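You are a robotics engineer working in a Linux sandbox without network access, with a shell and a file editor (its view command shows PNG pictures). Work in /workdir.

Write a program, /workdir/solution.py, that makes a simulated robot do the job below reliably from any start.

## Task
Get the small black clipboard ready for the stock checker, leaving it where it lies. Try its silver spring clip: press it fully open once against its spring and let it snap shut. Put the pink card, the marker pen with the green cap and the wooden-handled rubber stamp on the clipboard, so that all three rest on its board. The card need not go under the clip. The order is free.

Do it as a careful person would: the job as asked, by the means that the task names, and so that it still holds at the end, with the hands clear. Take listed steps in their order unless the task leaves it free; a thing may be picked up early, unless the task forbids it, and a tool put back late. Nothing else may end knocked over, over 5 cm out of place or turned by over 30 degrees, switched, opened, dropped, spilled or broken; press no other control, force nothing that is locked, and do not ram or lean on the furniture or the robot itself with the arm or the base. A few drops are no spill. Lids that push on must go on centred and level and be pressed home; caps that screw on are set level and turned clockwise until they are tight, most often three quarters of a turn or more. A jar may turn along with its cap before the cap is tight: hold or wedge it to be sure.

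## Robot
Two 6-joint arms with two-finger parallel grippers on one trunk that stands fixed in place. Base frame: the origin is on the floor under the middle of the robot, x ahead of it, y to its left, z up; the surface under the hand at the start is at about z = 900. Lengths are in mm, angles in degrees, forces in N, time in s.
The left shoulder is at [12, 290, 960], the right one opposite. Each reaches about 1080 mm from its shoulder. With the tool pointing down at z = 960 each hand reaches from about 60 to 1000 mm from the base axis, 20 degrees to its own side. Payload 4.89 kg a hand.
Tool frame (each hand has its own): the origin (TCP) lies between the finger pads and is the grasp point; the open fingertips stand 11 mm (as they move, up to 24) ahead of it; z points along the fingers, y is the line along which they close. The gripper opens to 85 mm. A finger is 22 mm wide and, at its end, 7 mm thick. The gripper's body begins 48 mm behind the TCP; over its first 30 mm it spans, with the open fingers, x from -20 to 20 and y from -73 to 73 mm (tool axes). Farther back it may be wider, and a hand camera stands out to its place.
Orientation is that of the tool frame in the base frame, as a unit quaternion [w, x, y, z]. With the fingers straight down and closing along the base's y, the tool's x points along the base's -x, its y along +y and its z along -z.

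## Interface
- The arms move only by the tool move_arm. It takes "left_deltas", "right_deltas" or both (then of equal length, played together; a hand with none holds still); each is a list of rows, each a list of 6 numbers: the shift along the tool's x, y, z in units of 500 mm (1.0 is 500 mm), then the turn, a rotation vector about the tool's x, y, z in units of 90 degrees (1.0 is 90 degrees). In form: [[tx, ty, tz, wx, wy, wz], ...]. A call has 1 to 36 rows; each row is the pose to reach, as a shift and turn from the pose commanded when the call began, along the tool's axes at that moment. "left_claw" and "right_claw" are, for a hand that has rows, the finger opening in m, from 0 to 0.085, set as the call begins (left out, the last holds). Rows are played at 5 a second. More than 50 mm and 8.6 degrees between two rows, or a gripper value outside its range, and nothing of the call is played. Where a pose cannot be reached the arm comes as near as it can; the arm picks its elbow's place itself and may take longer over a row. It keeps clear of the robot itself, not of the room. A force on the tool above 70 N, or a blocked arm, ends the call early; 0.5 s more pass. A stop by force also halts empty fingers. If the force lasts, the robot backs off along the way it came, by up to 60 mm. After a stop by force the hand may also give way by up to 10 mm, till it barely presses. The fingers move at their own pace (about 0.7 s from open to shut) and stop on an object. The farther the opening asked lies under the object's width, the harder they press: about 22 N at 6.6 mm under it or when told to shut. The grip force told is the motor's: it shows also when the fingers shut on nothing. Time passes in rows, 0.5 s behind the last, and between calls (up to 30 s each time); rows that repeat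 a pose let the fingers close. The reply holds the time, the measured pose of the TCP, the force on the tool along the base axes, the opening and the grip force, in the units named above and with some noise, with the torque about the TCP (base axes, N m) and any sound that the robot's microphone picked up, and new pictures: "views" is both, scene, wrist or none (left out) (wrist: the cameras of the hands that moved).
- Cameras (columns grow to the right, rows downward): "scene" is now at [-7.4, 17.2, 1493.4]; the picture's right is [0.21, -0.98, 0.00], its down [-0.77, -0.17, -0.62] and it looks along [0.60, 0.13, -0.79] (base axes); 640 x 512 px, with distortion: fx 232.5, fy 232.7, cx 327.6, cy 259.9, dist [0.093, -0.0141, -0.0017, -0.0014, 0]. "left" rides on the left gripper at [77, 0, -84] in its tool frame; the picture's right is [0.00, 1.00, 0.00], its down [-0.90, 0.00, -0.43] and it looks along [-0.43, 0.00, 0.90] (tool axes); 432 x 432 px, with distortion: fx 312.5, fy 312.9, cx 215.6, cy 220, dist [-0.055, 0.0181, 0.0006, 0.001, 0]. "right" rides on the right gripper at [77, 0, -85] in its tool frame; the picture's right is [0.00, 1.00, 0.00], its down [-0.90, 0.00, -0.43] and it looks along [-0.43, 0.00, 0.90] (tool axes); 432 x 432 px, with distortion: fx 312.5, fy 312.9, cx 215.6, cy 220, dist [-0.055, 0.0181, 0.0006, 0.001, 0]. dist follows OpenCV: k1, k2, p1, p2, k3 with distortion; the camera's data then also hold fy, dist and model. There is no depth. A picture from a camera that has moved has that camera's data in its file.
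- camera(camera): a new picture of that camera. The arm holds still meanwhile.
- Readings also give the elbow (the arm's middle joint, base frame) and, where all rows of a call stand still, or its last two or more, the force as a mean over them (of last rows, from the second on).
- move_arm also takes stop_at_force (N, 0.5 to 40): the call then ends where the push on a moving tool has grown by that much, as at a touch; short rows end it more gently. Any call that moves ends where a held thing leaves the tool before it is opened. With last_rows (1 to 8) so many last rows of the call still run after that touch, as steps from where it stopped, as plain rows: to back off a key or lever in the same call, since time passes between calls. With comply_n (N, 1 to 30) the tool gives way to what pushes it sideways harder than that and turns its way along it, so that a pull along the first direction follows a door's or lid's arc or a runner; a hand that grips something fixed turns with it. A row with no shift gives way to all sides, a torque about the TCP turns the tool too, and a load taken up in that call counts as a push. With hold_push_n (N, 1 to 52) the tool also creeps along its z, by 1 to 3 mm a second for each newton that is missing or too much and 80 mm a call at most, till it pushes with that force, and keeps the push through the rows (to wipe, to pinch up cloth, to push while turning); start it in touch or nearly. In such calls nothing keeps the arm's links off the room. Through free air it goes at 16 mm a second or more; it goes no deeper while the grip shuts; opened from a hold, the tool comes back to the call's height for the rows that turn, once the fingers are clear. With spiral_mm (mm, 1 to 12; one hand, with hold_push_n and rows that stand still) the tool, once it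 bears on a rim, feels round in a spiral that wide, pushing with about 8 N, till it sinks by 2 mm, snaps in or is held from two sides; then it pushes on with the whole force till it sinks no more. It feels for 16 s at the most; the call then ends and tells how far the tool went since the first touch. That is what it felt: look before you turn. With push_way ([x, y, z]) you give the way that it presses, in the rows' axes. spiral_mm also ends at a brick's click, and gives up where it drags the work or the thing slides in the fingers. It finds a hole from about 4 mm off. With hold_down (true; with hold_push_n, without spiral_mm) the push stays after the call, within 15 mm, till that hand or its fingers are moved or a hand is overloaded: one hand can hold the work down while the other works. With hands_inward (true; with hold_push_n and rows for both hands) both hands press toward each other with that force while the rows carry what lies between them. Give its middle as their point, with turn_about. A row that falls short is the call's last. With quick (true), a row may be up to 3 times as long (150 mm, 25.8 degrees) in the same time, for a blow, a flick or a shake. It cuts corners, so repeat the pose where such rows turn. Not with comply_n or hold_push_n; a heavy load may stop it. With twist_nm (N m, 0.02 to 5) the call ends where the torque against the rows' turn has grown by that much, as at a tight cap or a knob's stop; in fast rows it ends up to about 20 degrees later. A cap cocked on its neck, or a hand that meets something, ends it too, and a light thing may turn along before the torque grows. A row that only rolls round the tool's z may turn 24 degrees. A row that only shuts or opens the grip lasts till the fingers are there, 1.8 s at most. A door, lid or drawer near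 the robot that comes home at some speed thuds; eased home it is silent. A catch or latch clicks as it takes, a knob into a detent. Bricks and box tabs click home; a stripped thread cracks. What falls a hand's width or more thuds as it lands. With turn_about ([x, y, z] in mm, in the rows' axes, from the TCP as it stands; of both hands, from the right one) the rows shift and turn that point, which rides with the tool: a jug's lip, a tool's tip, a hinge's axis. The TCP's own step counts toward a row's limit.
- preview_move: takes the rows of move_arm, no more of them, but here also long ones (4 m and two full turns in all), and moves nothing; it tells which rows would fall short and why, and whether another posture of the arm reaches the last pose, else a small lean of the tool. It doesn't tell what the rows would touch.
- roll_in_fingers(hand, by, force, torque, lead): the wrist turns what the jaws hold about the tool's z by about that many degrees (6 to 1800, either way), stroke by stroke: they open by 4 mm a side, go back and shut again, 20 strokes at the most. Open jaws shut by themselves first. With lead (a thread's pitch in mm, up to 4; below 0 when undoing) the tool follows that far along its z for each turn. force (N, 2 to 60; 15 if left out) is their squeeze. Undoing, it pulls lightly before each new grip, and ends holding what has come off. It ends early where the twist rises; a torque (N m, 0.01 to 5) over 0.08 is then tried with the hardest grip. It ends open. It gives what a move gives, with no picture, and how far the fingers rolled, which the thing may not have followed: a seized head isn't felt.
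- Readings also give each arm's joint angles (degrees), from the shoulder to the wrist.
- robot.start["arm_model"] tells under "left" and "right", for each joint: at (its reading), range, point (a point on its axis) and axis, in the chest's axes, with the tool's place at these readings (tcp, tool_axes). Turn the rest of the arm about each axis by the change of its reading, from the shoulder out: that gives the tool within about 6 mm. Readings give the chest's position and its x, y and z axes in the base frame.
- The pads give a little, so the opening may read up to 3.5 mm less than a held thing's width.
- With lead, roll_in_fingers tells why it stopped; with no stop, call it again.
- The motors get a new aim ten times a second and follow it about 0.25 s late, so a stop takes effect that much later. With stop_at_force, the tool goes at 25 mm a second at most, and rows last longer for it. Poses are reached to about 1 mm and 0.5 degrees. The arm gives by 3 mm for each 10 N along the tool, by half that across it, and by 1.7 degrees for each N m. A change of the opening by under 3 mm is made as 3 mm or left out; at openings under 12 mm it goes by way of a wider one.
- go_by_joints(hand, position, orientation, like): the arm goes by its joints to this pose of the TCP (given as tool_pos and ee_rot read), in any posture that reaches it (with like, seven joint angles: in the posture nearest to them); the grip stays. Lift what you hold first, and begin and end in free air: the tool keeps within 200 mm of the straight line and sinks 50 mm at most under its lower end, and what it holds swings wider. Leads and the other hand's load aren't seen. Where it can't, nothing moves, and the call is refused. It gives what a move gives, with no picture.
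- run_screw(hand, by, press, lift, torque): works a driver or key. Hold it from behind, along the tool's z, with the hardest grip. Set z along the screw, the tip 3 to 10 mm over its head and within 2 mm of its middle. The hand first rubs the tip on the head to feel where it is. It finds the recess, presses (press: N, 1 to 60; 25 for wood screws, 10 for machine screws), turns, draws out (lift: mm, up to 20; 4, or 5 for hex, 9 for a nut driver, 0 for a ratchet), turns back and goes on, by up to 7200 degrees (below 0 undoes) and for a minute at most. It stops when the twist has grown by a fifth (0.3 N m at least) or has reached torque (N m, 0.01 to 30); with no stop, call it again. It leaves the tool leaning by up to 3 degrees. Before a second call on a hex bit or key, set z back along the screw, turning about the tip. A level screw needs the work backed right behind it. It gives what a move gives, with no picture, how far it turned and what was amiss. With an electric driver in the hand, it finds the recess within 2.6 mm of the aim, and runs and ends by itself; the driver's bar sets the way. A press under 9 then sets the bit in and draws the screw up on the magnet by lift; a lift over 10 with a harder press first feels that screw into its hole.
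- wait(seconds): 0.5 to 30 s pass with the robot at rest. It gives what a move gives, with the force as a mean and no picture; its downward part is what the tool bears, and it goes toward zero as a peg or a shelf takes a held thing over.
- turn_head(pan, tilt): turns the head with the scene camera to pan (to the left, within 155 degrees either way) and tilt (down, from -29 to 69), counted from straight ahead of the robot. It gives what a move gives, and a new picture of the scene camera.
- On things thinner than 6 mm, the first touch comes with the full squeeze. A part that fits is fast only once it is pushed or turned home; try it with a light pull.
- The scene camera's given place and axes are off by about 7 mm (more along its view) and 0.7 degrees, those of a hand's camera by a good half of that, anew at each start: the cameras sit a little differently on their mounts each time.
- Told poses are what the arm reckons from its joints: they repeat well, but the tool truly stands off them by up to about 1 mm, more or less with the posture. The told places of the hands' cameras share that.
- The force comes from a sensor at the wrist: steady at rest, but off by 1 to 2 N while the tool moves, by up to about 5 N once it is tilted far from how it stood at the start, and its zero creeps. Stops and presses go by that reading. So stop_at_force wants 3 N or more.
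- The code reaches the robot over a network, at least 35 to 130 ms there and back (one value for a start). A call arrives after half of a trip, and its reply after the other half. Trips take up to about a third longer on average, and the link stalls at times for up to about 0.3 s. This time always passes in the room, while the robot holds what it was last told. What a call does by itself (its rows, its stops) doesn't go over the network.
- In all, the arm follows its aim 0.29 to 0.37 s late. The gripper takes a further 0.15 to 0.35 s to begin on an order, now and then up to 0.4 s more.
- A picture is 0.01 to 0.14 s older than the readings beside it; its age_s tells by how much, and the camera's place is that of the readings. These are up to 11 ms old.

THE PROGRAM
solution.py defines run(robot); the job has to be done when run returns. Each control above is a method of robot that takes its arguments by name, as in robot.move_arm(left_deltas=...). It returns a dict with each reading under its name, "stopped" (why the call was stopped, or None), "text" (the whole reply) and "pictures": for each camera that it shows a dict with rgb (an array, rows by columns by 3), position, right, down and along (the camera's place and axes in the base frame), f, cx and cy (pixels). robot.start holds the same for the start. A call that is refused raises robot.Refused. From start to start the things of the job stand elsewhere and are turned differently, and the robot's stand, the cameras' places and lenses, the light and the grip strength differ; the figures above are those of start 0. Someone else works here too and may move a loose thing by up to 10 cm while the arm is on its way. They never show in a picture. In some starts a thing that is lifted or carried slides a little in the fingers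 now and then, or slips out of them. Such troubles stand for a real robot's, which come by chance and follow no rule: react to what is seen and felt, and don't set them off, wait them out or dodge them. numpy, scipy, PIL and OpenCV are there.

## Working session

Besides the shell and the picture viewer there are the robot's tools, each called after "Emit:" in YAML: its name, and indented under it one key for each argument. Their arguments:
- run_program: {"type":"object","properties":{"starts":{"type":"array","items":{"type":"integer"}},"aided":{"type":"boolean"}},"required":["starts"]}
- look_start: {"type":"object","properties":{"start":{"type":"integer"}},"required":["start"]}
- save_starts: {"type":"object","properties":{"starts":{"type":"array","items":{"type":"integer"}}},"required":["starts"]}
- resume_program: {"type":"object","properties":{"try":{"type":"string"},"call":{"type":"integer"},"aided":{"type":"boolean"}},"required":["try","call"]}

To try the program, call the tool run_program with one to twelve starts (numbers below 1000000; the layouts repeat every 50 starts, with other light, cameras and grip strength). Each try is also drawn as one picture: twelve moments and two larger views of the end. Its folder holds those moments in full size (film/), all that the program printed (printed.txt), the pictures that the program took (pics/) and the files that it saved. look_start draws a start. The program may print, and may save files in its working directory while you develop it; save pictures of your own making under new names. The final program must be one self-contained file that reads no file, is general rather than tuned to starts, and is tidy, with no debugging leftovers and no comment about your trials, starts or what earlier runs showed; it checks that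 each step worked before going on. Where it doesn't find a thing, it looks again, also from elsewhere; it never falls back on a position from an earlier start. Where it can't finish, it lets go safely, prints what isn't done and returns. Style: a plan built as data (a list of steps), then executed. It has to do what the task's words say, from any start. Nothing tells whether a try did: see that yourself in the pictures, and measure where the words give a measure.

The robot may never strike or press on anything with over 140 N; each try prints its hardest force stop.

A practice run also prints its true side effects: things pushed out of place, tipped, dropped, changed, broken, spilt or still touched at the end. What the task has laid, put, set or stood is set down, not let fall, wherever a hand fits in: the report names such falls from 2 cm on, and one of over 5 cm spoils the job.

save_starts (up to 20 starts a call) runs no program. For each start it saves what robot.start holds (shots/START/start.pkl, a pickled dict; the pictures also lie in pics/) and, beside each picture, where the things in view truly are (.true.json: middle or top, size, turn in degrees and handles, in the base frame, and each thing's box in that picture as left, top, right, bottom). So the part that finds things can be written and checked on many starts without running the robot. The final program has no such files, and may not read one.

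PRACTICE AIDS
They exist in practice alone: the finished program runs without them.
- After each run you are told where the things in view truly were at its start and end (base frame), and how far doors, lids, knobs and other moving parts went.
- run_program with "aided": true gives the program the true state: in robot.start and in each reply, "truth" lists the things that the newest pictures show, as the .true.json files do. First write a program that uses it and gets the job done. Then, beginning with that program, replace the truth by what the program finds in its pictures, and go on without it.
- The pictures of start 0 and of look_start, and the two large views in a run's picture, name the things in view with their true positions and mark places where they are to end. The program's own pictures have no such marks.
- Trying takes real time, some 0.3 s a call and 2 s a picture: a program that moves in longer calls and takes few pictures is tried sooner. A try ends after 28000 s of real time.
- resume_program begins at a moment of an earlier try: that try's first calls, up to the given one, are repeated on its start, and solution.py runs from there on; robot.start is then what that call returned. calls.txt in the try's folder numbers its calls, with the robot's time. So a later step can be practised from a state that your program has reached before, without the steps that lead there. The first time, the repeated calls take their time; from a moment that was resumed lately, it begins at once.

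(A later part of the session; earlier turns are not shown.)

```bash
cd /workdir; cat > dev_list.py <<'E'
import json,pickle,glob,sys,os
for s in range(50):
    if not os.path.exists(f'shots/{s}'): continue
    T={}
    for c in ['scene','left','right']:
        for t in json.load(open(f'shots/{s}/pics/000_{c}.true.json'))['things']:
            T[(t['name'],tuple(t['centre']))]=t
    st=pickle.load(open(f'shots/{s}/start.pkl','rb'))
    print('==',s,st['left_tool_pos'],st['right_tool_pos'],st['head pan, tilt'],st['chest position'], st['pictures']['scene']['f'], st['pictures']['left']['f'], st['pictures']['left']['rgb'].shape)
    oth=[]
    for (n,c),t in sorted(T.items()):
        if any(k in n for k in ['clip','card','marker','stamp']):
            print('   ',n,t['centre'],t.get('size'),t.get('yaw'),t.get('tilt'),t.get('foot_top_z'),t.get('handles',''),t.get('pivot',''),t.get('shut_open',''))
        else: oth.append(n)
    print('    others:',oth)
E
python3 dev_list.py
```

```text
== 0 [455.6, 131.7, 1210.2] [488.5, -275.4, 1158.1] [12.3, 51.7] [-0.0, 0.0, 960.0] 232.5 312.5 (432, 432, 3)
    index card [556.0, -154.0, 901.0] [127.0, 76.0, 2.0] 157.0 0 [900.0, 902.0]   
    marker cap [630.0, 222.0, 910.0] [18.0, 20.0, 45.0] 0.0 90 [900.0, 920.0]   
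    marker pen [630.0, 277.0, 908.0] [17.0, 16.0, 126.0] 0.0 90 [900.0, 917.0]   
    rubber stamp [728.0, 375.0, 939.0] [62.0, 32.0, 78.0] 73.0 0 [900.0, 978.0] [[728.0, 375.0, 961.0]]  
    small clipboard [785.0, -225.0, 909.0] [110.0, 200.0, 19.0] -102.0 0 [900.0, 919.0]   
    small clipboard clip [859.0, -241.0, 920.0] None None None None [[877.0, -245.0, 929.0]] [861.0, -241.0, 920.0] [0.0, 25.0]
    others: ['handwritten note', 'label roll', 'label roll', 'label roll', 'low open carton', 'sachet', 'sachet', 'white label roll', 'white label roll']
== 1 [502.6, 248.2, 1191.4] [509.5, -234.1, 1113.0] [5.5, 44.2] [0.1, 0.1, 960.1] 307.9 312.5 (432, 432, 3)
    index card [615.0, -147.0, 901.0] [127.0, 76.0, 2.0] -64.0 0 [900.0, 902.0]   
    marker cap [680.0, 222.0, 910.0] [18.0, 20.0, 45.0] 0.0 90 [900.0, 920.0]   
    marker pen [680.0, 277.0, 908.0] [17.0, 16.0, 126.0] 0.0 90 [900.0, 917.0]   
    rubber stamp [715.0, 445.0, 939.0] [62.0, 32.0, 78.0] 138.0 0 [900.0, 978.0] [[715.0, 445.0, 961.0]]  
    small clipboard [835.0, -225.0, 909.0] [110.0, 200.0, 19.0] -102.0 0 [900.0, 919.0]   
    small clipboard clip [909.0, -241.0, 920.0] None None None None [[927.0, -245.0, 929.0]] [911.0, -241.0, 920.0] [0.0, 25.0]
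    others: ['handwritten note', 'label roll', 'label roll', 'label roll', 'low open carton', 'sachet', 'sachet', 'white label roll', 'white label roll']
== 2 [531.1, 180.4, 1167.0] [592.6, -360.3, 1134.8] [0.7, 40.6] [0.0, 0.2, 960.0] 301.8 312.5 (432, 432, 3)
    index card [492.0, -200.0, 901.0] [127.0, 76.0, 2.0] 178.0 0 [900.0, 902.0]   
    marker cap [630.0, 222.0, 910.0] [18.0, 20.0, 45.0] 0.0 90 [900.0, 920.0]   
    marker pen [630.0, 277.0, 908.0] [17.0, 16.0, 126.0] 0.0 90 [900.0, 917.0]   
    rubber stamp [695.0, 278.0, 939.0] [62.0, 32.0, 78.0] 171.0 0 [900.0, 978.0] [[695.0, 278.0, 961.0]]  
    small clipboard [785.0, -225.0, 909.0] [110.0, 200.0, 19.0] -102.0 0 [900.0, 919.0]   
    small clipboard clip [859.0, -241.0, 920.0] None None None None [[877.0, -245.0, 929.0]] [861.0, -241.0, 920.0] [0.0, 25.0]
    others: ['handwritten note', 'label roll', 'label roll', 'label roll', 'low open carton', 'sachet', 'sachet', 'white label roll', 'white label roll']
== 3 [520.1, 208.5, 1176.9] [479.4, -291.2, 1176.0] [-1.3, 31.7] [0.0, -0.2, 960.0] 301.0 312.5 (432, 432, 3)
    index card [605.0, -189.0, 901.0] [127.0, 76.0, 2.0] -128.0 0 [900.0, 902.0]   
    marker cap [680.0, 222.0, 910.0] [18.0, 20.0, 45.0] 0.0 90 [900.0, 920.0]   
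    marker pen [680.0, 277.0, 908.0] [17.0, 16.0, 126.0] 0.0 90 [900.0, 917.0]   
    rubber stamp [832.0, 186.0, 939.0] [62.0, 32.0, 78.0] 21.0 0 [900.0, 978.0] [[832.0, 186.0, 961.0]]  
    small clipboard [835.0, -225.0, 909.0] [110.0, 200.0, 19.0] -102.0 0 [900.0, 919.0]   
    small clipboard clip [909.0, -241.0, 920.0] None None None None [[927.0, -245.0, 929.0]] [911.0, -241.0, 920.0] [0.0, 25.0]
    others: ['handwritten note', 'label roll', 'label roll', 'low open carton', 'sachet', 'sachet', 'white label roll', 'white label roll']
== 4 [448.3, 154.0, 1207.9] [516.1, -302.8, 1165.1] [-4.9, 35.3] [0.1, -0.0, 959.9] 278.3 312.5 (432, 432, 3)
    index card [506.0, -235.0, 901.0] [127.0, 76.0, 2.0] -76.0 0 [900.0, 902.0]   
    marker cap [630.0, 222.0, 910.0] [18.0, 20.0, 45.0] 0.0 90 [900.0, 920.0]   
    marker pen [630.0, 277.0, 908.0] [17.0, 16.0, 126.0] 0.0 90 [900.0, 917.0]   
    rubber stamp [802.0, 394.0, 939.0] [62.0, 32.0, 78.0] -100.0 0 [900.0, 978.0] [[802.0, 394.0, 961.0]]  
    small clipboard [785.0, -225.0, 909.0] [110.0, 200.0, 19.0] -102.0 0 [900.0, 919.0]   
    small clipboard clip [859.0, -241.0, 920.0] None None None None [[877.0, -245.0, 929.0]] [861.0, -241.0, 920.0] [0.0, 25.0]
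    others: ['handwritten note', 'label roll', 'label roll', 'low open carton', 'sachet', 'sachet', 'white label roll', 'white label roll']
== 5 [524.5, 282.9, 1186.0] [580.3, -236.9, 1139.8] [12.4, 32.4] [-0.1, 0.0, 960.2] 245.5 312.5 (432, 432, 3)
    index card [642.0, -119.0, 901.0] [127.0, 76.0, 2.0] 113.0 0 [900.0, 902.0]   
    marker cap [680.0, 272.0, 910.0] [18.0, 20.0, 45.0] 0.0 90 [900.0, 920.0]   
    marker pen [680.0, 327.0, 908.0] [17.0, 16.0, 126.0] 0.0 90 [900.0, 917.0]   
    rubber stamp [739.0, 452.0, 939.0] [62.0, 32.0, 78.0] -4.0 0 [900.0, 978.0] [[739.0, 452.0, 961.0]]  
    small clipboard [835.0, -175.0, 909.0] [110.0, 200.0, 19.0] -102.0 0 [900.0, 919.0]   
    small clipboard clip [909.0, -191.0, 920.0] None None None None [[927.0, -195.0, 929.0]] [911.0, -191.0, 920.0] [0.0, 25.0]
    others: ['handwritten note', 'label roll', 'label roll', 'label roll', 'low open carton', 'sachet', 'sachet', 'white label roll', 'white label roll']
== 6 [516.6, 216.6, 1196.2] [510.9, -229.5, 1138.6] [2.5, 50.0] [0.1, -0.0, 959.8] 233.0 312.5 (432, 432, 3)
    index card [516.0, -329.0, 901.0] [127.0, 76.0, 2.0] -179.0 0 [900.0, 902.0]   
    marker cap [630.0, 272.0, 910.0] [18.0, 20.0, 45.0] 0.0 90 [900.0, 920.0]   
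    marker pen [630.0, 327.0, 908.0] [17.0, 16.0, 126.0] 0.0 90 [900.0, 917.0]   
    rubber stamp [956.0, 371.0, 939.0] [62.0, 32.0, 78.0] 127.0 0 [900.0, 978.0] [[956.0, 371.0, 961.0]]  
    small clipboard [785.0, -175.0, 909.0] [110.0, 200.0, 19.0] -102.0 0 [900.0, 919.0]   
    small clipboard clip [859.0, -191.0, 920.0] None None None None [[877.0, -195.0, 929.0]] [861.0, -191.0, 920.0] [0.0, 25.0]
    others: ['handwritten note', 'label roll', 'label roll', 'label roll', 'low open carton', 'sachet', 'sachet', 'white label roll', 'white label roll']
== 7 [596.0, 260.4, 1111.8] [524.8, -198.0, 1195.9] [13.6, 37.3] [0.1, -0.1, 960.1] 281.5 312.5 (432, 432, 3)
    index card [496.0, -36.0, 901.0] [127.0, 76.0, 2.0] -18.0 0 [900.0, 902.0]   
    marker cap [630.0, 272.0, 910.0] [18.0, 20.0, 45.0] 0.0 90 [900.0, 920.0]   
    marker pen [630.0, 327.0, 908.0] [17.0, 16.0, 126.0] 0.0 90 [900.0, 917.0]   
    rubber stamp [784.0, 387.0, 939.0] [62.0, 32.0, 78.0] 131.0 0 [900.0, 978.0] [[784.0, 387.0, 961.0]]  
    small clipboard [785.0, -175.0, 909.0] [110.0, 200.0, 19.0] -102.0 0 [900.0, 919.0]   
    small clipboard clip [859.0, -191.0, 920.0] None None None None [[877.0, -195.0, 929.0]] [861.0, -191.0, 920.0] [0.0, 25.0]
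    others: ['label roll', 'label roll', 'label roll', 'low open carton', 'sachet', 'sachet', 'wad of clear bags', 'white label roll', 'white label roll']
== 8 [578.3, 260.8, 1175.5] [533.3, -321.6, 1214.3] [5.3, 37.5] [0.0, 0.1, 959.9] 286.3 312.5 (432, 432, 3)
    index card [585.0, -140.0, 901.0] [127.0, 76.0, 2.0] -167.0 0 [900.0, 902.0]   
    marker cap [680.0, 222.0, 910.0] [18.0, 20.0, 45.0] 0.0 90 [900.0, 920.0]   
    marker pen [680.0, 277.0, 908.0] [17.0, 16.0, 126.0] 0.0 90 [900.0, 917.0]   
    rubber stamp [766.0, 323.0, 939.0] [62.0, 32.0, 78.0] 82.0 0 [900.0, 978.0] [[766.0, 323.0, 961.0]]  
    small clipboard [835.0, -225.0, 909.0] [110.0, 200.0, 19.0] -102.0 0 [900.0, 919.0]   
    small clipboard clip [909.0, -241.0, 920.0] None None None None [[927.0, -245.0, 929.0]] [911.0, -241.0, 920.0] [0.0, 25.0]
    others: ['handwritten note', 'label roll', 'label roll', 'low open carton', 'sachet', 'sachet', 'white label roll', 'white label roll']
== 9 [444.9, 165.2, 1218.9] [555.0, -310.9, 1174.7] [1.2, 38.5] [-0.0, -0.1, 959.8] 285.7 312.5 (432, 432, 3)
    index card [635.0, -135.0, 901.0] [127.0, 76.0, 2.0] -108.0 0 [900.0, 902.0]   
    marker cap [680.0, 222.0, 910.0] [18.0, 20.0, 45.0] 0.0 90 [900.0, 920.0]   
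    marker pen [680.0, 277.0, 908.0] [17.0, 16.0, 126.0] 0.0 90 [900.0, 917.0]   
    rubber stamp [1031.0, 344.0, 939.0] [62.0, 32.0, 78.0] 169.0 0 [900.0, 978.0] [[1031.0, 344.0, 961.0]]  
    small clipboard [835.0, -225.0, 909.0] [110.0, 200.0, 19.0] -102.0 0 [900.0, 919.0]   
    small clipboard clip [909.0, -241.0, 920.0] None None None None [[927.0, -245.0, 929.0]] [911.0, -241.0, 920.0] [0.0, 25.0]
    others: ['handwritten note', 'label roll', 'label roll', 'low open carton', 'sachet', 'sachet', 'white label roll', 'white label roll']
== 10 [531.1, 179.6, 1174.6] [508.7, -236.6, 1189.8] [0.4, 51.3] [0.1, -0.1, 960.0] 249.8 312.5 (432, 432, 3)
    index card [455.0, -348.0, 901.0] [127.0, 76.0, 2.0] 73.0 0 [900.0, 902.0]   
    marker cap [580.0, 222.0, 910.0] [18.0, 20.0, 45.0] 0.0 90 [900.0, 920.0]   
    marker pen [580.0, 277.0, 908.0] [17.0, 16.0, 126.0] 0.0 90 [900.0, 917.0]   
    rubber stamp [776.0, 435.0, 939.0] [62.0, 32.0, 78.0] 104.0 0 [900.0, 978.0] [[776.0, 435.0, 961.0]]  
    small clipboard [735.0, -225.0, 909.0] [110.0, 200.0, 19.0] -102.0 0 [900.0, 919.0]   
    small clipboard clip [809.0, -241.0, 920.0] None None None None [[827.0, -245.0, 929.0]] [811.0, -241.0, 920.0] [0.0, 25.0]
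    others: ['label roll', 'label roll', 'label roll', 'low open carton', 'sachet', 'sachet', 'wad of clear bags', 'white label roll', 'white label roll']
== 11 [454.8, 133.5, 1209.4] [517.4, -215.1, 1174.5] [-2.0, 34.4] [0.0, 0.0, 959.9] 282.0 312.5 (432, 432, 3)
    index card [582.0, -372.0, 901.0] [127.0, 76.0, 2.0] -89.0 0 [900.0, 902.0]   
    marker cap [680.0, 222.0, 910.0] [18.0, 20.0, 45.0] 0.0 90 [900.0, 920.0]   
    marker pen [680.0, 277.0, 908.0] [17.0, 16.0, 126.0] 0.0 90 [900.0, 917.0]   
    rubber stamp [896.0, 439.0, 939.0] [62.0, 32.0, 78.0] -129.0 0 [900.0, 978.0] [[896.0, 439.0, 961.0]]  
    small clipboard [835.0, -225.0, 909.0] [110.0, 200.0, 19.0] -102.0 0 [900.0, 919.0]   
    small clipboard clip [909.0, -241.0, 920.0] None None None None [[927.0, -245.0, 929.0]] [911.0, -241.0, 920.0] [0.0, 25.0]
    others: ['label roll', 'label roll', 'low open carton', 'sachet', 'sachet', 'white label roll', 'white label roll']
== 12 [554.6, 282.5, 1202.3] [611.2, -308.3, 1131.9] [-0.2, 35.0] [0.1, 0.0, 960.2] 302.3 312.5 (432, 432, 3)
    index card [501.0, -141.0, 901.0] [127.0, 76.0, 2.0] -83.0 0 [900.0, 902.0]   
    marker cap [580.0, 272.0, 910.0] [18.0, 20.0, 45.0] 0.0 90 [900.0, 920.0]   
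    marker pen [580.0, 327.0, 908.0] [17.0, 16.0, 126.0] 0.0 90 [900.0, 917.0]   
    rubber stamp [793.0, 333.0, 939.0] [62.0, 32.0, 78.0] 165.0 0 [900.0, 978.0] [[793.0, 333.0, 961.0]]  
    small clipboard [735.0, -175.0, 909.0] [110.0, 200.0, 19.0] -102.0 0 [900.0, 919.0]   
    small clipboard clip [809.0, -191.0, 920.0] None None None None [[827.0, -195.0, 929.0]] [811.0, -191.0, 920.0] [0.0, 25.0]
    others: ['handwritten note', 'label roll', 'label roll', 'label roll', 'low open carton', 'sachet', 'sachet', 'small open carton', 'white label roll', 'white label roll']
== 13 [469.7, 62.7, 1138.4] [657.5, -464.9, 1110.3] [-12.2, 50.3] [0.0, -0.1, 960.0] 250.7 312.5 (432, 432, 3)
    index card [498.0, -299.0, 901.0] [127.0, 76.0, 2.0] -97.0 0 [900.0, 902.0]   
    marker cap [630.0, 172.0, 910.0] [18.0, 20.0, 45.0] 0.0 90 [900.0, 920.0]   
    marker pen [630.0, 227.0, 908.0] [17.0, 16.0, 126.0] 0.0 90 [900.0, 917.0]   
    rubber stamp [694.0, 129.0, 939.0] [62.0, 32.0, 78.0] -63.0 0 [900.0, 978.0] [[694.0, 129.0, 961.0]]  
    small clipboard [785.0, -275.0, 909.0] [110.0, 200.0, 19.0] -102.0 0 [900.0, 919.0]   
    small clipboard clip [859.0, -291.0, 920.0] None None None None [[877.0, -295.0, 929.0]] [861.0, -291.0, 920.0] [0.0, 25.0]
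    others: ['handwritten note', 'label roll', 'label roll', 'label roll', 'low open carton', 'sachet', 'sachet', 'small open carton', 'white label roll', 'white label roll']
== 14 [644.9, 297.9, 1119.1] [543.4, -257.4, 1119.3] [-0.6, 49.9] [0.1, 0.1, 959.8] 307.9 312.5 (432, 432, 3)
    index card [505.0, -285.0, 901.0] [127.0, 76.0, 2.0] -119.0 0 [900.0, 902.0]   
    marker cap [630.0, 272.0, 910.0] [18.0, 20.0, 45.0] 0.0 90 [900.0, 920.0]   
    marker pen [630.0, 327.0, 908.0] [17.0, 16.0, 126.0] 0.0 90 [900.0, 917.0]   
    rubber stamp [768.0, 352.0, 939.0] [62.0, 32.0, 78.0] 152.0 0 [900.0, 978.0] [[768.0, 352.0, 961.0]]  
    small clipboard [785.0, -175.0, 909.0] [110.0, 200.0, 19.0] -102.0 0 [900.0, 919.0]   
    small clipboard clip [859.0, -191.0, 920.0] None None None None [[877.0, -195.0, 929.0]] [861.0, -191.0, 920.0] [0.0, 25.0]
    others: ['handwritten note', 'label roll', 'label roll', 'label roll', 'low open carton', 'sachet', 'sachet', 'wad of clear bags', 'white label roll', 'white label roll']
== 15 [460.7, 111.8, 1183.0] [565.7, -280.5, 1154.2] [3.3, 45.5] [-0.1, -0.2, 960.2] 289.8 312.5 (432, 432, 3)
    index card [581.0, -262.0, 901.0] [127.0, 76.0, 2.0] -104.0 0 [900.0, 902.0]   
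    marker cap [680.0, 222.0, 910.0] [18.0, 20.0, 45.0] 0.0 90 [900.0, 920.0]   
    marker pen [680.0, 277.0, 908.0] [17.0, 16.0, 126.0] 0.0 90 [900.0, 917.0]   
    rubber stamp [770.0, 321.0, 939.0] [62.0, 32.0, 78.0] -107.0 0 [900.0, 978.0] [[770.0, 321.0, 961.0]]  
    small clipboard [835.0, -225.0, 909.0] [110.0, 200.0, 19.0] -102.0 0 [900.0, 919.0]   
    small clipboard clip [909.0, -241.0, 920.0] None None None None [[927.0, -245.0, 929.0]] [911.0, -241.0, 920.0] [0.0, 25.0]
    others: ['handwritten note', 'label roll', 'label roll', 'label roll', 'low open carton', 'sachet', 'sachet', 'white label roll', 'white label roll']
== 16 [534.0, 171.1, 1137.2] [570.0, -273.6, 1166.2] [8.1, 46.1] [-0.0, -0.1, 959.8] 287.7 312.5 (432, 432, 3)
    index card [595.0, -227.0, 901.0] [127.0, 76.0, 2.0] -96.0 0 [900.0, 902.0]   
    marker cap [630.0, 172.0, 910.0] [18.0, 20.0, 45.0] 0.0 90 [900.0, 920.0]   
    marker pen [630.0, 227.0, 908.0] [17.0, 16.0, 126.0] 0.0 90 [900.0, 917.0]   
    rubber stamp [828.0, 421.0, 939.0] [62.0, 32.0, 78.0] 63.0 0 [900.0, 978.0] [[828.0, 421.0, 961.0]]  
    small clipboard [785.0, -275.0, 909.0] [110.0, 200.0, 19.0] -102.0 0 [900.0, 919.0]   
    small clipboard clip [859.0, -291.0, 920.0] None None None None [[877.0, -295.0, 929.0]] [861.0, -291.0, 920.0] [0.0, 25.0]
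    others: ['label roll', 'label roll', 'label roll', 'low open carton', 'sachet', 'sachet', 'wad of clear bags', 'white label roll', 'white label roll']
== 17 [458.7, 120.3, 1214.3] [553.9, -227.0, 1174.5] [3.3, 44.7] [-0.1, 0.1, 960.0] 256.8 312.5 (432, 432, 3)
    index card [470.0, -145.0, 901.0] [127.0, 76.0, 2.0] -58.0 0 [900.0, 902.0]   
    marker cap [580.0, 222.0, 910.0] [18.0, 20.0, 45.0] 0.0 90 [900.0, 920.0]   
    marker pen [580.0, 277.0, 908.0] [17.0, 16.0, 126.0] 0.0 90 [900.0, 917.0]   
    rubber stamp [672.0, 217.0, 939.0] [62.0, 32.0, 78.0] 124.0 0 [900.0, 978.0] [[672.0, 217.0, 961.0]]  
    small clipboard [735.0, -225.0, 909.0] [110.0, 200.0, 19.0] -102.0 0 [900.0, 919.0]   
    small clipboard clip [809.0, -241.0, 920.0] None None None None [[827.0, -245.0, 929.0]] [811.0, -241.0, 920.0] [0.0, 25.0]
    others: ['label roll', 'label roll', 'label roll', 'low open carton', 'sachet', 'sachet', 'wad of clear bags', 'white label roll', 'white label roll']
== 18 [582.9, 287.0, 1128.5] [538.3, -273.4, 1119.6] [-3.2, 46.5] [0.3, -0.2, 960.1] 250.4 312.5 (432, 432, 3)
    index card [515.0, -115.0, 901.0] [127.0, 76.0, 2.0] 71.0 0 [900.0, 902.0]   
    marker cap [580.0, 272.0, 910.0] [18.0, 20.0, 45.0] 0.0 90 [900.0, 920.0]   
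    marker pen [580.0, 327.0, 908.0] [17.0, 16.0, 126.0] 0.0 90 [900.0, 917.0]   
    rubber stamp [690.0, 298.0, 939.0] [62.0, 32.0, 78.0] 15.0 0 [900.0, 978.0] [[690.0, 298.0, 961.0]]  
    small clipboard [735.0, -175.0, 909.0] [110.0, 200.0, 19.0] -102.0 0 [900.0, 919.0]   
    small clipboard clip [809.0, -191.0, 920.0] None None None None [[827.0, -195.0, 929.0]] [811.0, -191.0, 920.0] [0.0, 25.0]
    others: ['handwritten note', 'label roll', 'label roll', 'label roll', 'low open carton', 'sachet', 'sachet', 'wad of clear bags', 'white label roll', 'white label roll']
== 19 [522.2, 281.3, 1191.5] [518.6, -211.3, 1196.3] [-2.4, 32.7] [-0.1, 0.0, 960.1] 235.3 312.5 (432, 432, 3)
    index card [527.0, -88.0, 901.0] [127.0, 76.0, 2.0] 72.0 0 [900.0, 902.0]   
    marker cap [630.0, 272.0, 910.0] [18.0, 20.0, 45.0] 0.0 90 [900.0, 920.0]   
    marker pen [630.0, 327.0, 908.0] [17.0, 16.0, 126.0] 0.0 90 [900.0, 917.0]   
    rubber stamp [530.0, 308.0, 939.0] [62.0, 32.0, 78.0] 90.0 0 [900.0, 978.0] [[530.0, 308.0, 961.0]]  
    small clipboard [785.0, -175.0, 909.0] [110.0, 200.0, 19.0] -102.0 0 [900.0, 919.0]   
    small clipboard clip [859.0, -191.0, 920.0] None None None None [[877.0, -195.0, 929.0]] [861.0, -191.0, 920.0] [0.0, 25.0]
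    others: ['label roll', 'label roll', 'label roll', 'low open carton', 'sachet', 'sachet', 'white label roll', 'white label roll']
== 20 [519.3, 211.1, 1167.5] [535.1, -167.4, 1166.7] [11.2, 44.9] [0.0, -0.1, 960.0] 297.1 312.5 (432, 432, 3)
    index card [425.0, -17.0, 901.0] [127.0, 76.0, 2.0] -87.0 0 [900.0, 902.0]   
    marker cap [580.0, 272.0, 910.0] [18.0, 20.0, 45.0] 0.0 90 [900.0, 920.0]   
    marker pen [580.0, 327.0, 908.0] [17.0, 16.0, 126.0] 0.0 90 [900.0, 917.0]   
    rubber stamp [670.0, 359.0, 939.0] [62.0, 32.0, 78.0] -134.0 0 [900.0, 978.0] [[670.0, 359.0, 961.0]]  
    small clipboard [735.0, -175.0, 909.0] [110.0, 200.0, 19.0] -102.0 0 [900.0, 919.0]   
    small clipboard clip [809.0, -191.0, 920.0] None None None None [[827.0, -195.0, 929.0]] [811.0, -191.0, 920.0] [0.0, 25.0]
    others: ['label roll', 'label roll', 'label roll', 'low open carton', 'sachet', 'sachet', 'wad of clear bags', 'white label roll', 'white label roll']
== 21 [544.9, 130.4, 1119.9] [506.1, -240.2, 1123.4] [-12.7, 32.2] [0.2, -0.3, 960.0] 233.3 312.5 (432, 432, 3)
    index card [506.0, -364.0, 901.0] [127.0, 76.0, 2.0] 137.0 0 [900.0, 902.0]   
    marker cap [630.0, 222.0, 910.0] [18.0, 20.0, 45.0] 0.0 90 [900.0, 920.0]   
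    marker pen [630.0, 277.0, 908.0] [17.0, 16.0, 126.0] 0.0 90 [900.0, 917.0]   
    rubber stamp [813.0, 238.0, 939.0] [62.0, 32.0, 78.0] 62.0 0 [900.0, 978.0] [[813.0, 238.0, 961.0]]  
    small clipboard [785.0, -225.0, 909.0] [110.0, 200.0, 19.0] -102.0 0 [900.0, 919.0]   
    small clipboard clip [859.0, -241.0, 920.0] None None None None [[877.0, -245.0, 929.0]] [861.0, -241.0, 920.0] [0.0, 25.0]
    others: ['handwritten note', 'label roll', 'label roll', 'label roll', 'low open carton', 'sachet', 'sachet', 'wad of clear bags', 'white label roll', 'white label roll']
== 22 [579.0, 198.2, 1111.5] [509.7, -232.4, 1110.9] [4.7, 44.6] [-0.0, -0.0, 959.9] 276.9 312.5 (432, 432, 3)
    index card [525.0, -185.0, 901.0] [127.0, 76.0, 2.0] -88.0 0 [900.0, 902.0]   
    marker cap [580.0, 222.0, 910.0] [18.0, 20.0, 45.0] 0.0 90 [900.0, 920.0]   
    marker pen [580.0, 277.0, 908.0] [17.0, 16.0, 126.0] 0.0 90 [900.0, 917.0]   
    rubber stamp [699.0, 453.0, 939.0] [62.0, 32.0, 78.0] -42.0 0 [900.0, 978.0] [[699.0, 453.0, 961.0]]  
    small clipboard [735.0, -225.0, 909.0] [110.0, 200.0, 19.0] -102.0 0 [900.0, 919.0]   
    small clipboard clip [809.0, -241.0, 920.0] None None None None [[827.0, -245.0, 929.0]] [811.0, -241.0, 920.0] [0.0, 25.0]
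    others: ['handwritten note', 'label roll', 'label roll', 'label roll', 'low open carton', 'sachet', 'sachet', 'wad of clear bags', 'white label roll', 'white label roll']
== 23 [456.8, 127.6, 1217.1] [493.7, -265.7, 1173.5] [-4.4, 45.7] [0.1, -0.1, 959.9] 301.2 312.5 (432, 432, 3)
    index card [552.0, -302.0, 901.0] [127.0, 76.0, 2.0] 29.0 0 [900.0, 902.0]   
    marker cap [680.0, 222.0, 910.0] [18.0, 20.0, 45.0] 0.0 90 [900.0, 920.0]   
    marker pen [680.0, 277.0, 908.0] [17.0, 16.0, 126.0] 0.0 90 [900.0, 917.0]   
    rubber stamp [817.0, 152.0, 939.0] [62.0, 32.0, 78.0] 58.0 0 [900.0, 978.0] [[817.0, 152.0, 961.0]]  
    small clipboard [835.0, -225.0, 909.0] [110.0, 200.0, 19.0] -102.0 0 [900.0, 919.0]   
    small clipboard clip [909.0, -241.0, 920.0] None None None None [[927.0, -245.0, 929.0]] [911.0, -241.0, 920.0] [0.0, 25.0]
    others: ['label roll', 'label roll', 'low open carton', 'sachet', 'sachet', 'white label roll', 'white label roll']
== 24 [519.9, 209.0, 1207.8] [547.6, -258.0, 1201.6] [5.2, 37.4] [-0.2, -0.1, 960.1] 253.1 312.5 (432, 432, 3)
    index card [632.0, -160.0, 901.0] [127.0, 76.0, 2.0] 84.0 0 [900.0, 902.0]   
    marker cap [680.0, 222.0, 910.0] [18.0, 20.0, 45.0] 0.0 90 [900.0, 920.0]   
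    marker pen [680.0, 277.0, 908.0] [17.0, 16.0, 126.0] 0.0 90 [900.0, 917.0]   
    rubber stamp [1017.0, 356.0, 939.0] [62.0, 32.0, 78.0] 180.0 0 [900.0, 978.0] [[1017.0, 356.0, 961.0]]  
    small clipboard [835.0, -225.0, 909.0] [110.0, 200.0, 19.0] -102.0 0 [900.0, 919.0]   
    small clipboard clip [909.0, -241.0, 920.0] None None None None [[927.0, -245.0, 929.0]] [911.0, -241.0, 920.0] [0.0, 25.0]
    others: ['label roll', 'label roll', 'low open carton', 'sachet', 'sachet', 'white label roll', 'white label roll']
== 25 [544.4, 131.8, 1121.3] [578.4, -316.4, 1153.9] [-5.9, 36.8] [0.0, 0.2, 960.2] 226.5 312.5 (432, 432, 3)
    index card [567.0, -187.0, 901.0] [127.0, 76.0, 2.0] -89.0 0 [900.0, 902.0]   
    marker cap [580.0, 222.0, 910.0] [18.0, 20.0, 45.0] 0.0 90 [900.0, 920.0]   
    marker pen [580.0, 277.0, 908.0] [17.0, 16.0, 126.0] 0.0 90 [900.0, 917.0]   
    rubber stamp [949.0, 285.0, 939.0] [62.0, 32.0, 78.0] -82.0 0 [900.0, 978.0] [[949.0, 285.0, 961.0]]  
    small clipboard [735.0, -225.0, 909.0] [110.0, 200.0, 19.0] -102.0 0 [900.0, 919.0]   
    small clipboard clip [809.0, -241.0, 920.0] None None None None [[827.0, -245.0, 929.0]] [811.0, -241.0, 920.0] [0.0, 25.0]
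    others: ['handwritten note', 'label roll', 'label roll', 'label roll', 'low open carton', 'sachet', 'sachet', 'wad of clear bags', 'white label roll', 'white label roll']
== 26 [572.2, 225.6, 1164.9] [498.2, -257.0, 1158.2] [3.5, 35.5] [0.0, 0.0, 960.1] 287.4 312.5 (432, 432, 3)
    index card [563.0, -214.0, 901.0] [127.0, 76.0, 2.0] -133.0 0 [900.0, 902.0]   
    marker cap [630.0, 172.0, 910.0] [18.0, 20.0, 45.0] 0.0 90 [900.0, 920.0]   
    marker pen [630.0, 227.0, 908.0] [17.0, 16.0, 126.0] 0.0 90 [900.0, 917.0]   
    rubber stamp [667.0, 383.0, 939.0] [62.0, 32.0, 78.0] 149.0 0 [900.0, 978.0] [[667.0, 383.0, 961.0]]  
    small clipboard [785.0, -275.0, 909.0] [110.0, 200.0, 19.0] -102.0 0 [900.0, 919.0]   
    small clipboard clip [859.0, -291.0, 920.0] None None None None [[877.0, -295.0, 929.0]] [861.0, -291.0, 920.0] [0.0, 25.0]
    others: ['label roll', 'label roll', 'label roll', 'low open carton', 'sachet', 'sachet', 'white label roll', 'white label roll']
== 27 [520.3, 207.4, 1134.6] [508.1, -236.8, 1194.0] [13.9, 44.5] [0.1, 0.1, 960.2] 305.5 312.5 (432, 432, 3)
    index card [593.0, -88.0, 901.0] [127.0, 76.0, 2.0] -125.0 0 [900.0, 902.0]   
    marker cap [630.0, 272.0, 910.0] [18.0, 20.0, 45.0] 0.0 90 [900.0, 920.0]   
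    marker pen [630.0, 327.0, 908.0] [17.0, 16.0, 126.0] 0.0 90 [900.0, 917.0]   
    rubber stamp [755.0, 427.0, 939.0] [62.0, 32.0, 78.0] -173.0 0 [900.0, 978.0] [[755.0, 427.0, 961.0]]  
    small clipboard [785.0, -175.0, 909.0] [110.0, 200.0, 19.0] -102.0 0 [900.0, 919.0]   
    small clipboard clip [859.0, -191.0, 920.0] None None None None [[877.0, -195.0, 929.0]] [861.0, -191.0, 920.0] [0.0, 25.0]
    others: ['handwritten note', 'label roll', 'label roll', 'label roll', 'low open carton', 'sachet', 'sachet', 'wad of clear bags', 'white label roll', 'white label roll']
== 28 [529.8, 183.2, 1174.5] [509.3, -378.4, 1179.8] [6.0, 35.0] [0.1, -0.1, 959.9] 311.8 312.5 (432, 432, 3)
    index card [567.0, -221.0, 901.0] [127.0, 76.0, 2.0] -57.0 0 [900.0, 902.0]   
    marker cap [680.0, 172.0, 910.0] [18.0, 20.0, 45.0] 0.0 90 [900.0, 920.0]   
    marker pen [680.0, 227.0, 908.0] [17.0, 16.0, 126.0] 0.0 90 [900.0, 917.0]   
    rubber stamp [856.0, 111.0, 939.0] [62.0, 32.0, 78.0] -103.0 0 [900.0, 978.0] [[856.0, 111.0, 961.0]]  
    small clipboard [835.0, -275.0, 909.0] [110.0, 200.0, 19.0] -102.0 0 [900.0, 919.0]   
    small clipboard clip [909.0, -291.0, 920.0] None None None None [[927.0, -295.0, 929.0]] [911.0, -291.0, 920.0] [0.0, 25.0]
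    others: ['handwritten note', 'label roll', 'label roll', 'low open carton', 'sachet', 'sachet', 'white label roll', 'white label roll']
== 29 [506.0, 241.2, 1214.7] [378.2, -625.7, 1176.2] [-2.4, 32.5] [0.0, 0.0, 959.8] 256.2 312.5 (432, 432, 3)
    index card [555.0, -136.0, 901.0] [127.0, 76.0, 2.0] -3.0 0 [900.0, 902.0]   
    marker cap [680.0, 222.0, 910.0] [18.0, 20.0, 45.0] 0.0 90 [900.0, 920.0]   
    marker pen [680.0, 277.0, 908.0] [17.0, 16.0, 126.0] 0.0 90 [900.0, 917.0]   
    rubber stamp [793.0, 406.0, 939.0] [62.0, 32.0, 78.0] -84.0 0 [900.0, 978.0] [[793.0, 406.0, 961.0]]  
    small clipboard [835.0, -225.0, 909.0] [110.0, 200.0, 19.0] -102.0 0 [900.0, 919.0]   
    small clipboard clip [909.0, -241.0, 920.0] None None None None [[927.0, -245.0, 929.0]] [911.0, -241.0, 920.0] [0.0, 25.0]
    others: ['handwritten note', 'label roll', 'sachet', 'sachet']
```

```bash
cd /workdir; mkdir -p view; cat > dev_sheet.py <<'E'
import pickle,sys,cv2,numpy as np
def sheet(starts,cam,out,cols=3,crop=None,scale=1):
    ims=[]
    for s in starts:
        st=pickle.load(open(f'shots/{s}/start.pkl','rb'))
        im=st['pictures'][cam]['rgb'][:,:,::-1].copy()
        if crop: im=im[crop[1]:crop[3],crop[0]:crop[2]].copy()
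        if scale!=1: im=cv2.resize(im,None,fx=scale,fy=scale,interpolation=cv2.INTER_CUBIC)
        cv2.putText(im,str(s),(5,20),0,0.7,(0,255,255),2)
        ims.append(im)
    while len(ims)%cols: ims.append(np.zeros_like(ims[0]))
    cv2.imwrite(out,np.vstack([np.hstack(ims[i:i+cols]) for i in range(0,len(ims),cols)]))
sheet(range(0,6),'scene','view/s1.png')
sheet(range(0,12),'right','view/r1.png',4)
sheet(range(0,12),'left','view/l1.png',4)
E
python3 dev_sheet.py
```

```text
(no output)
```

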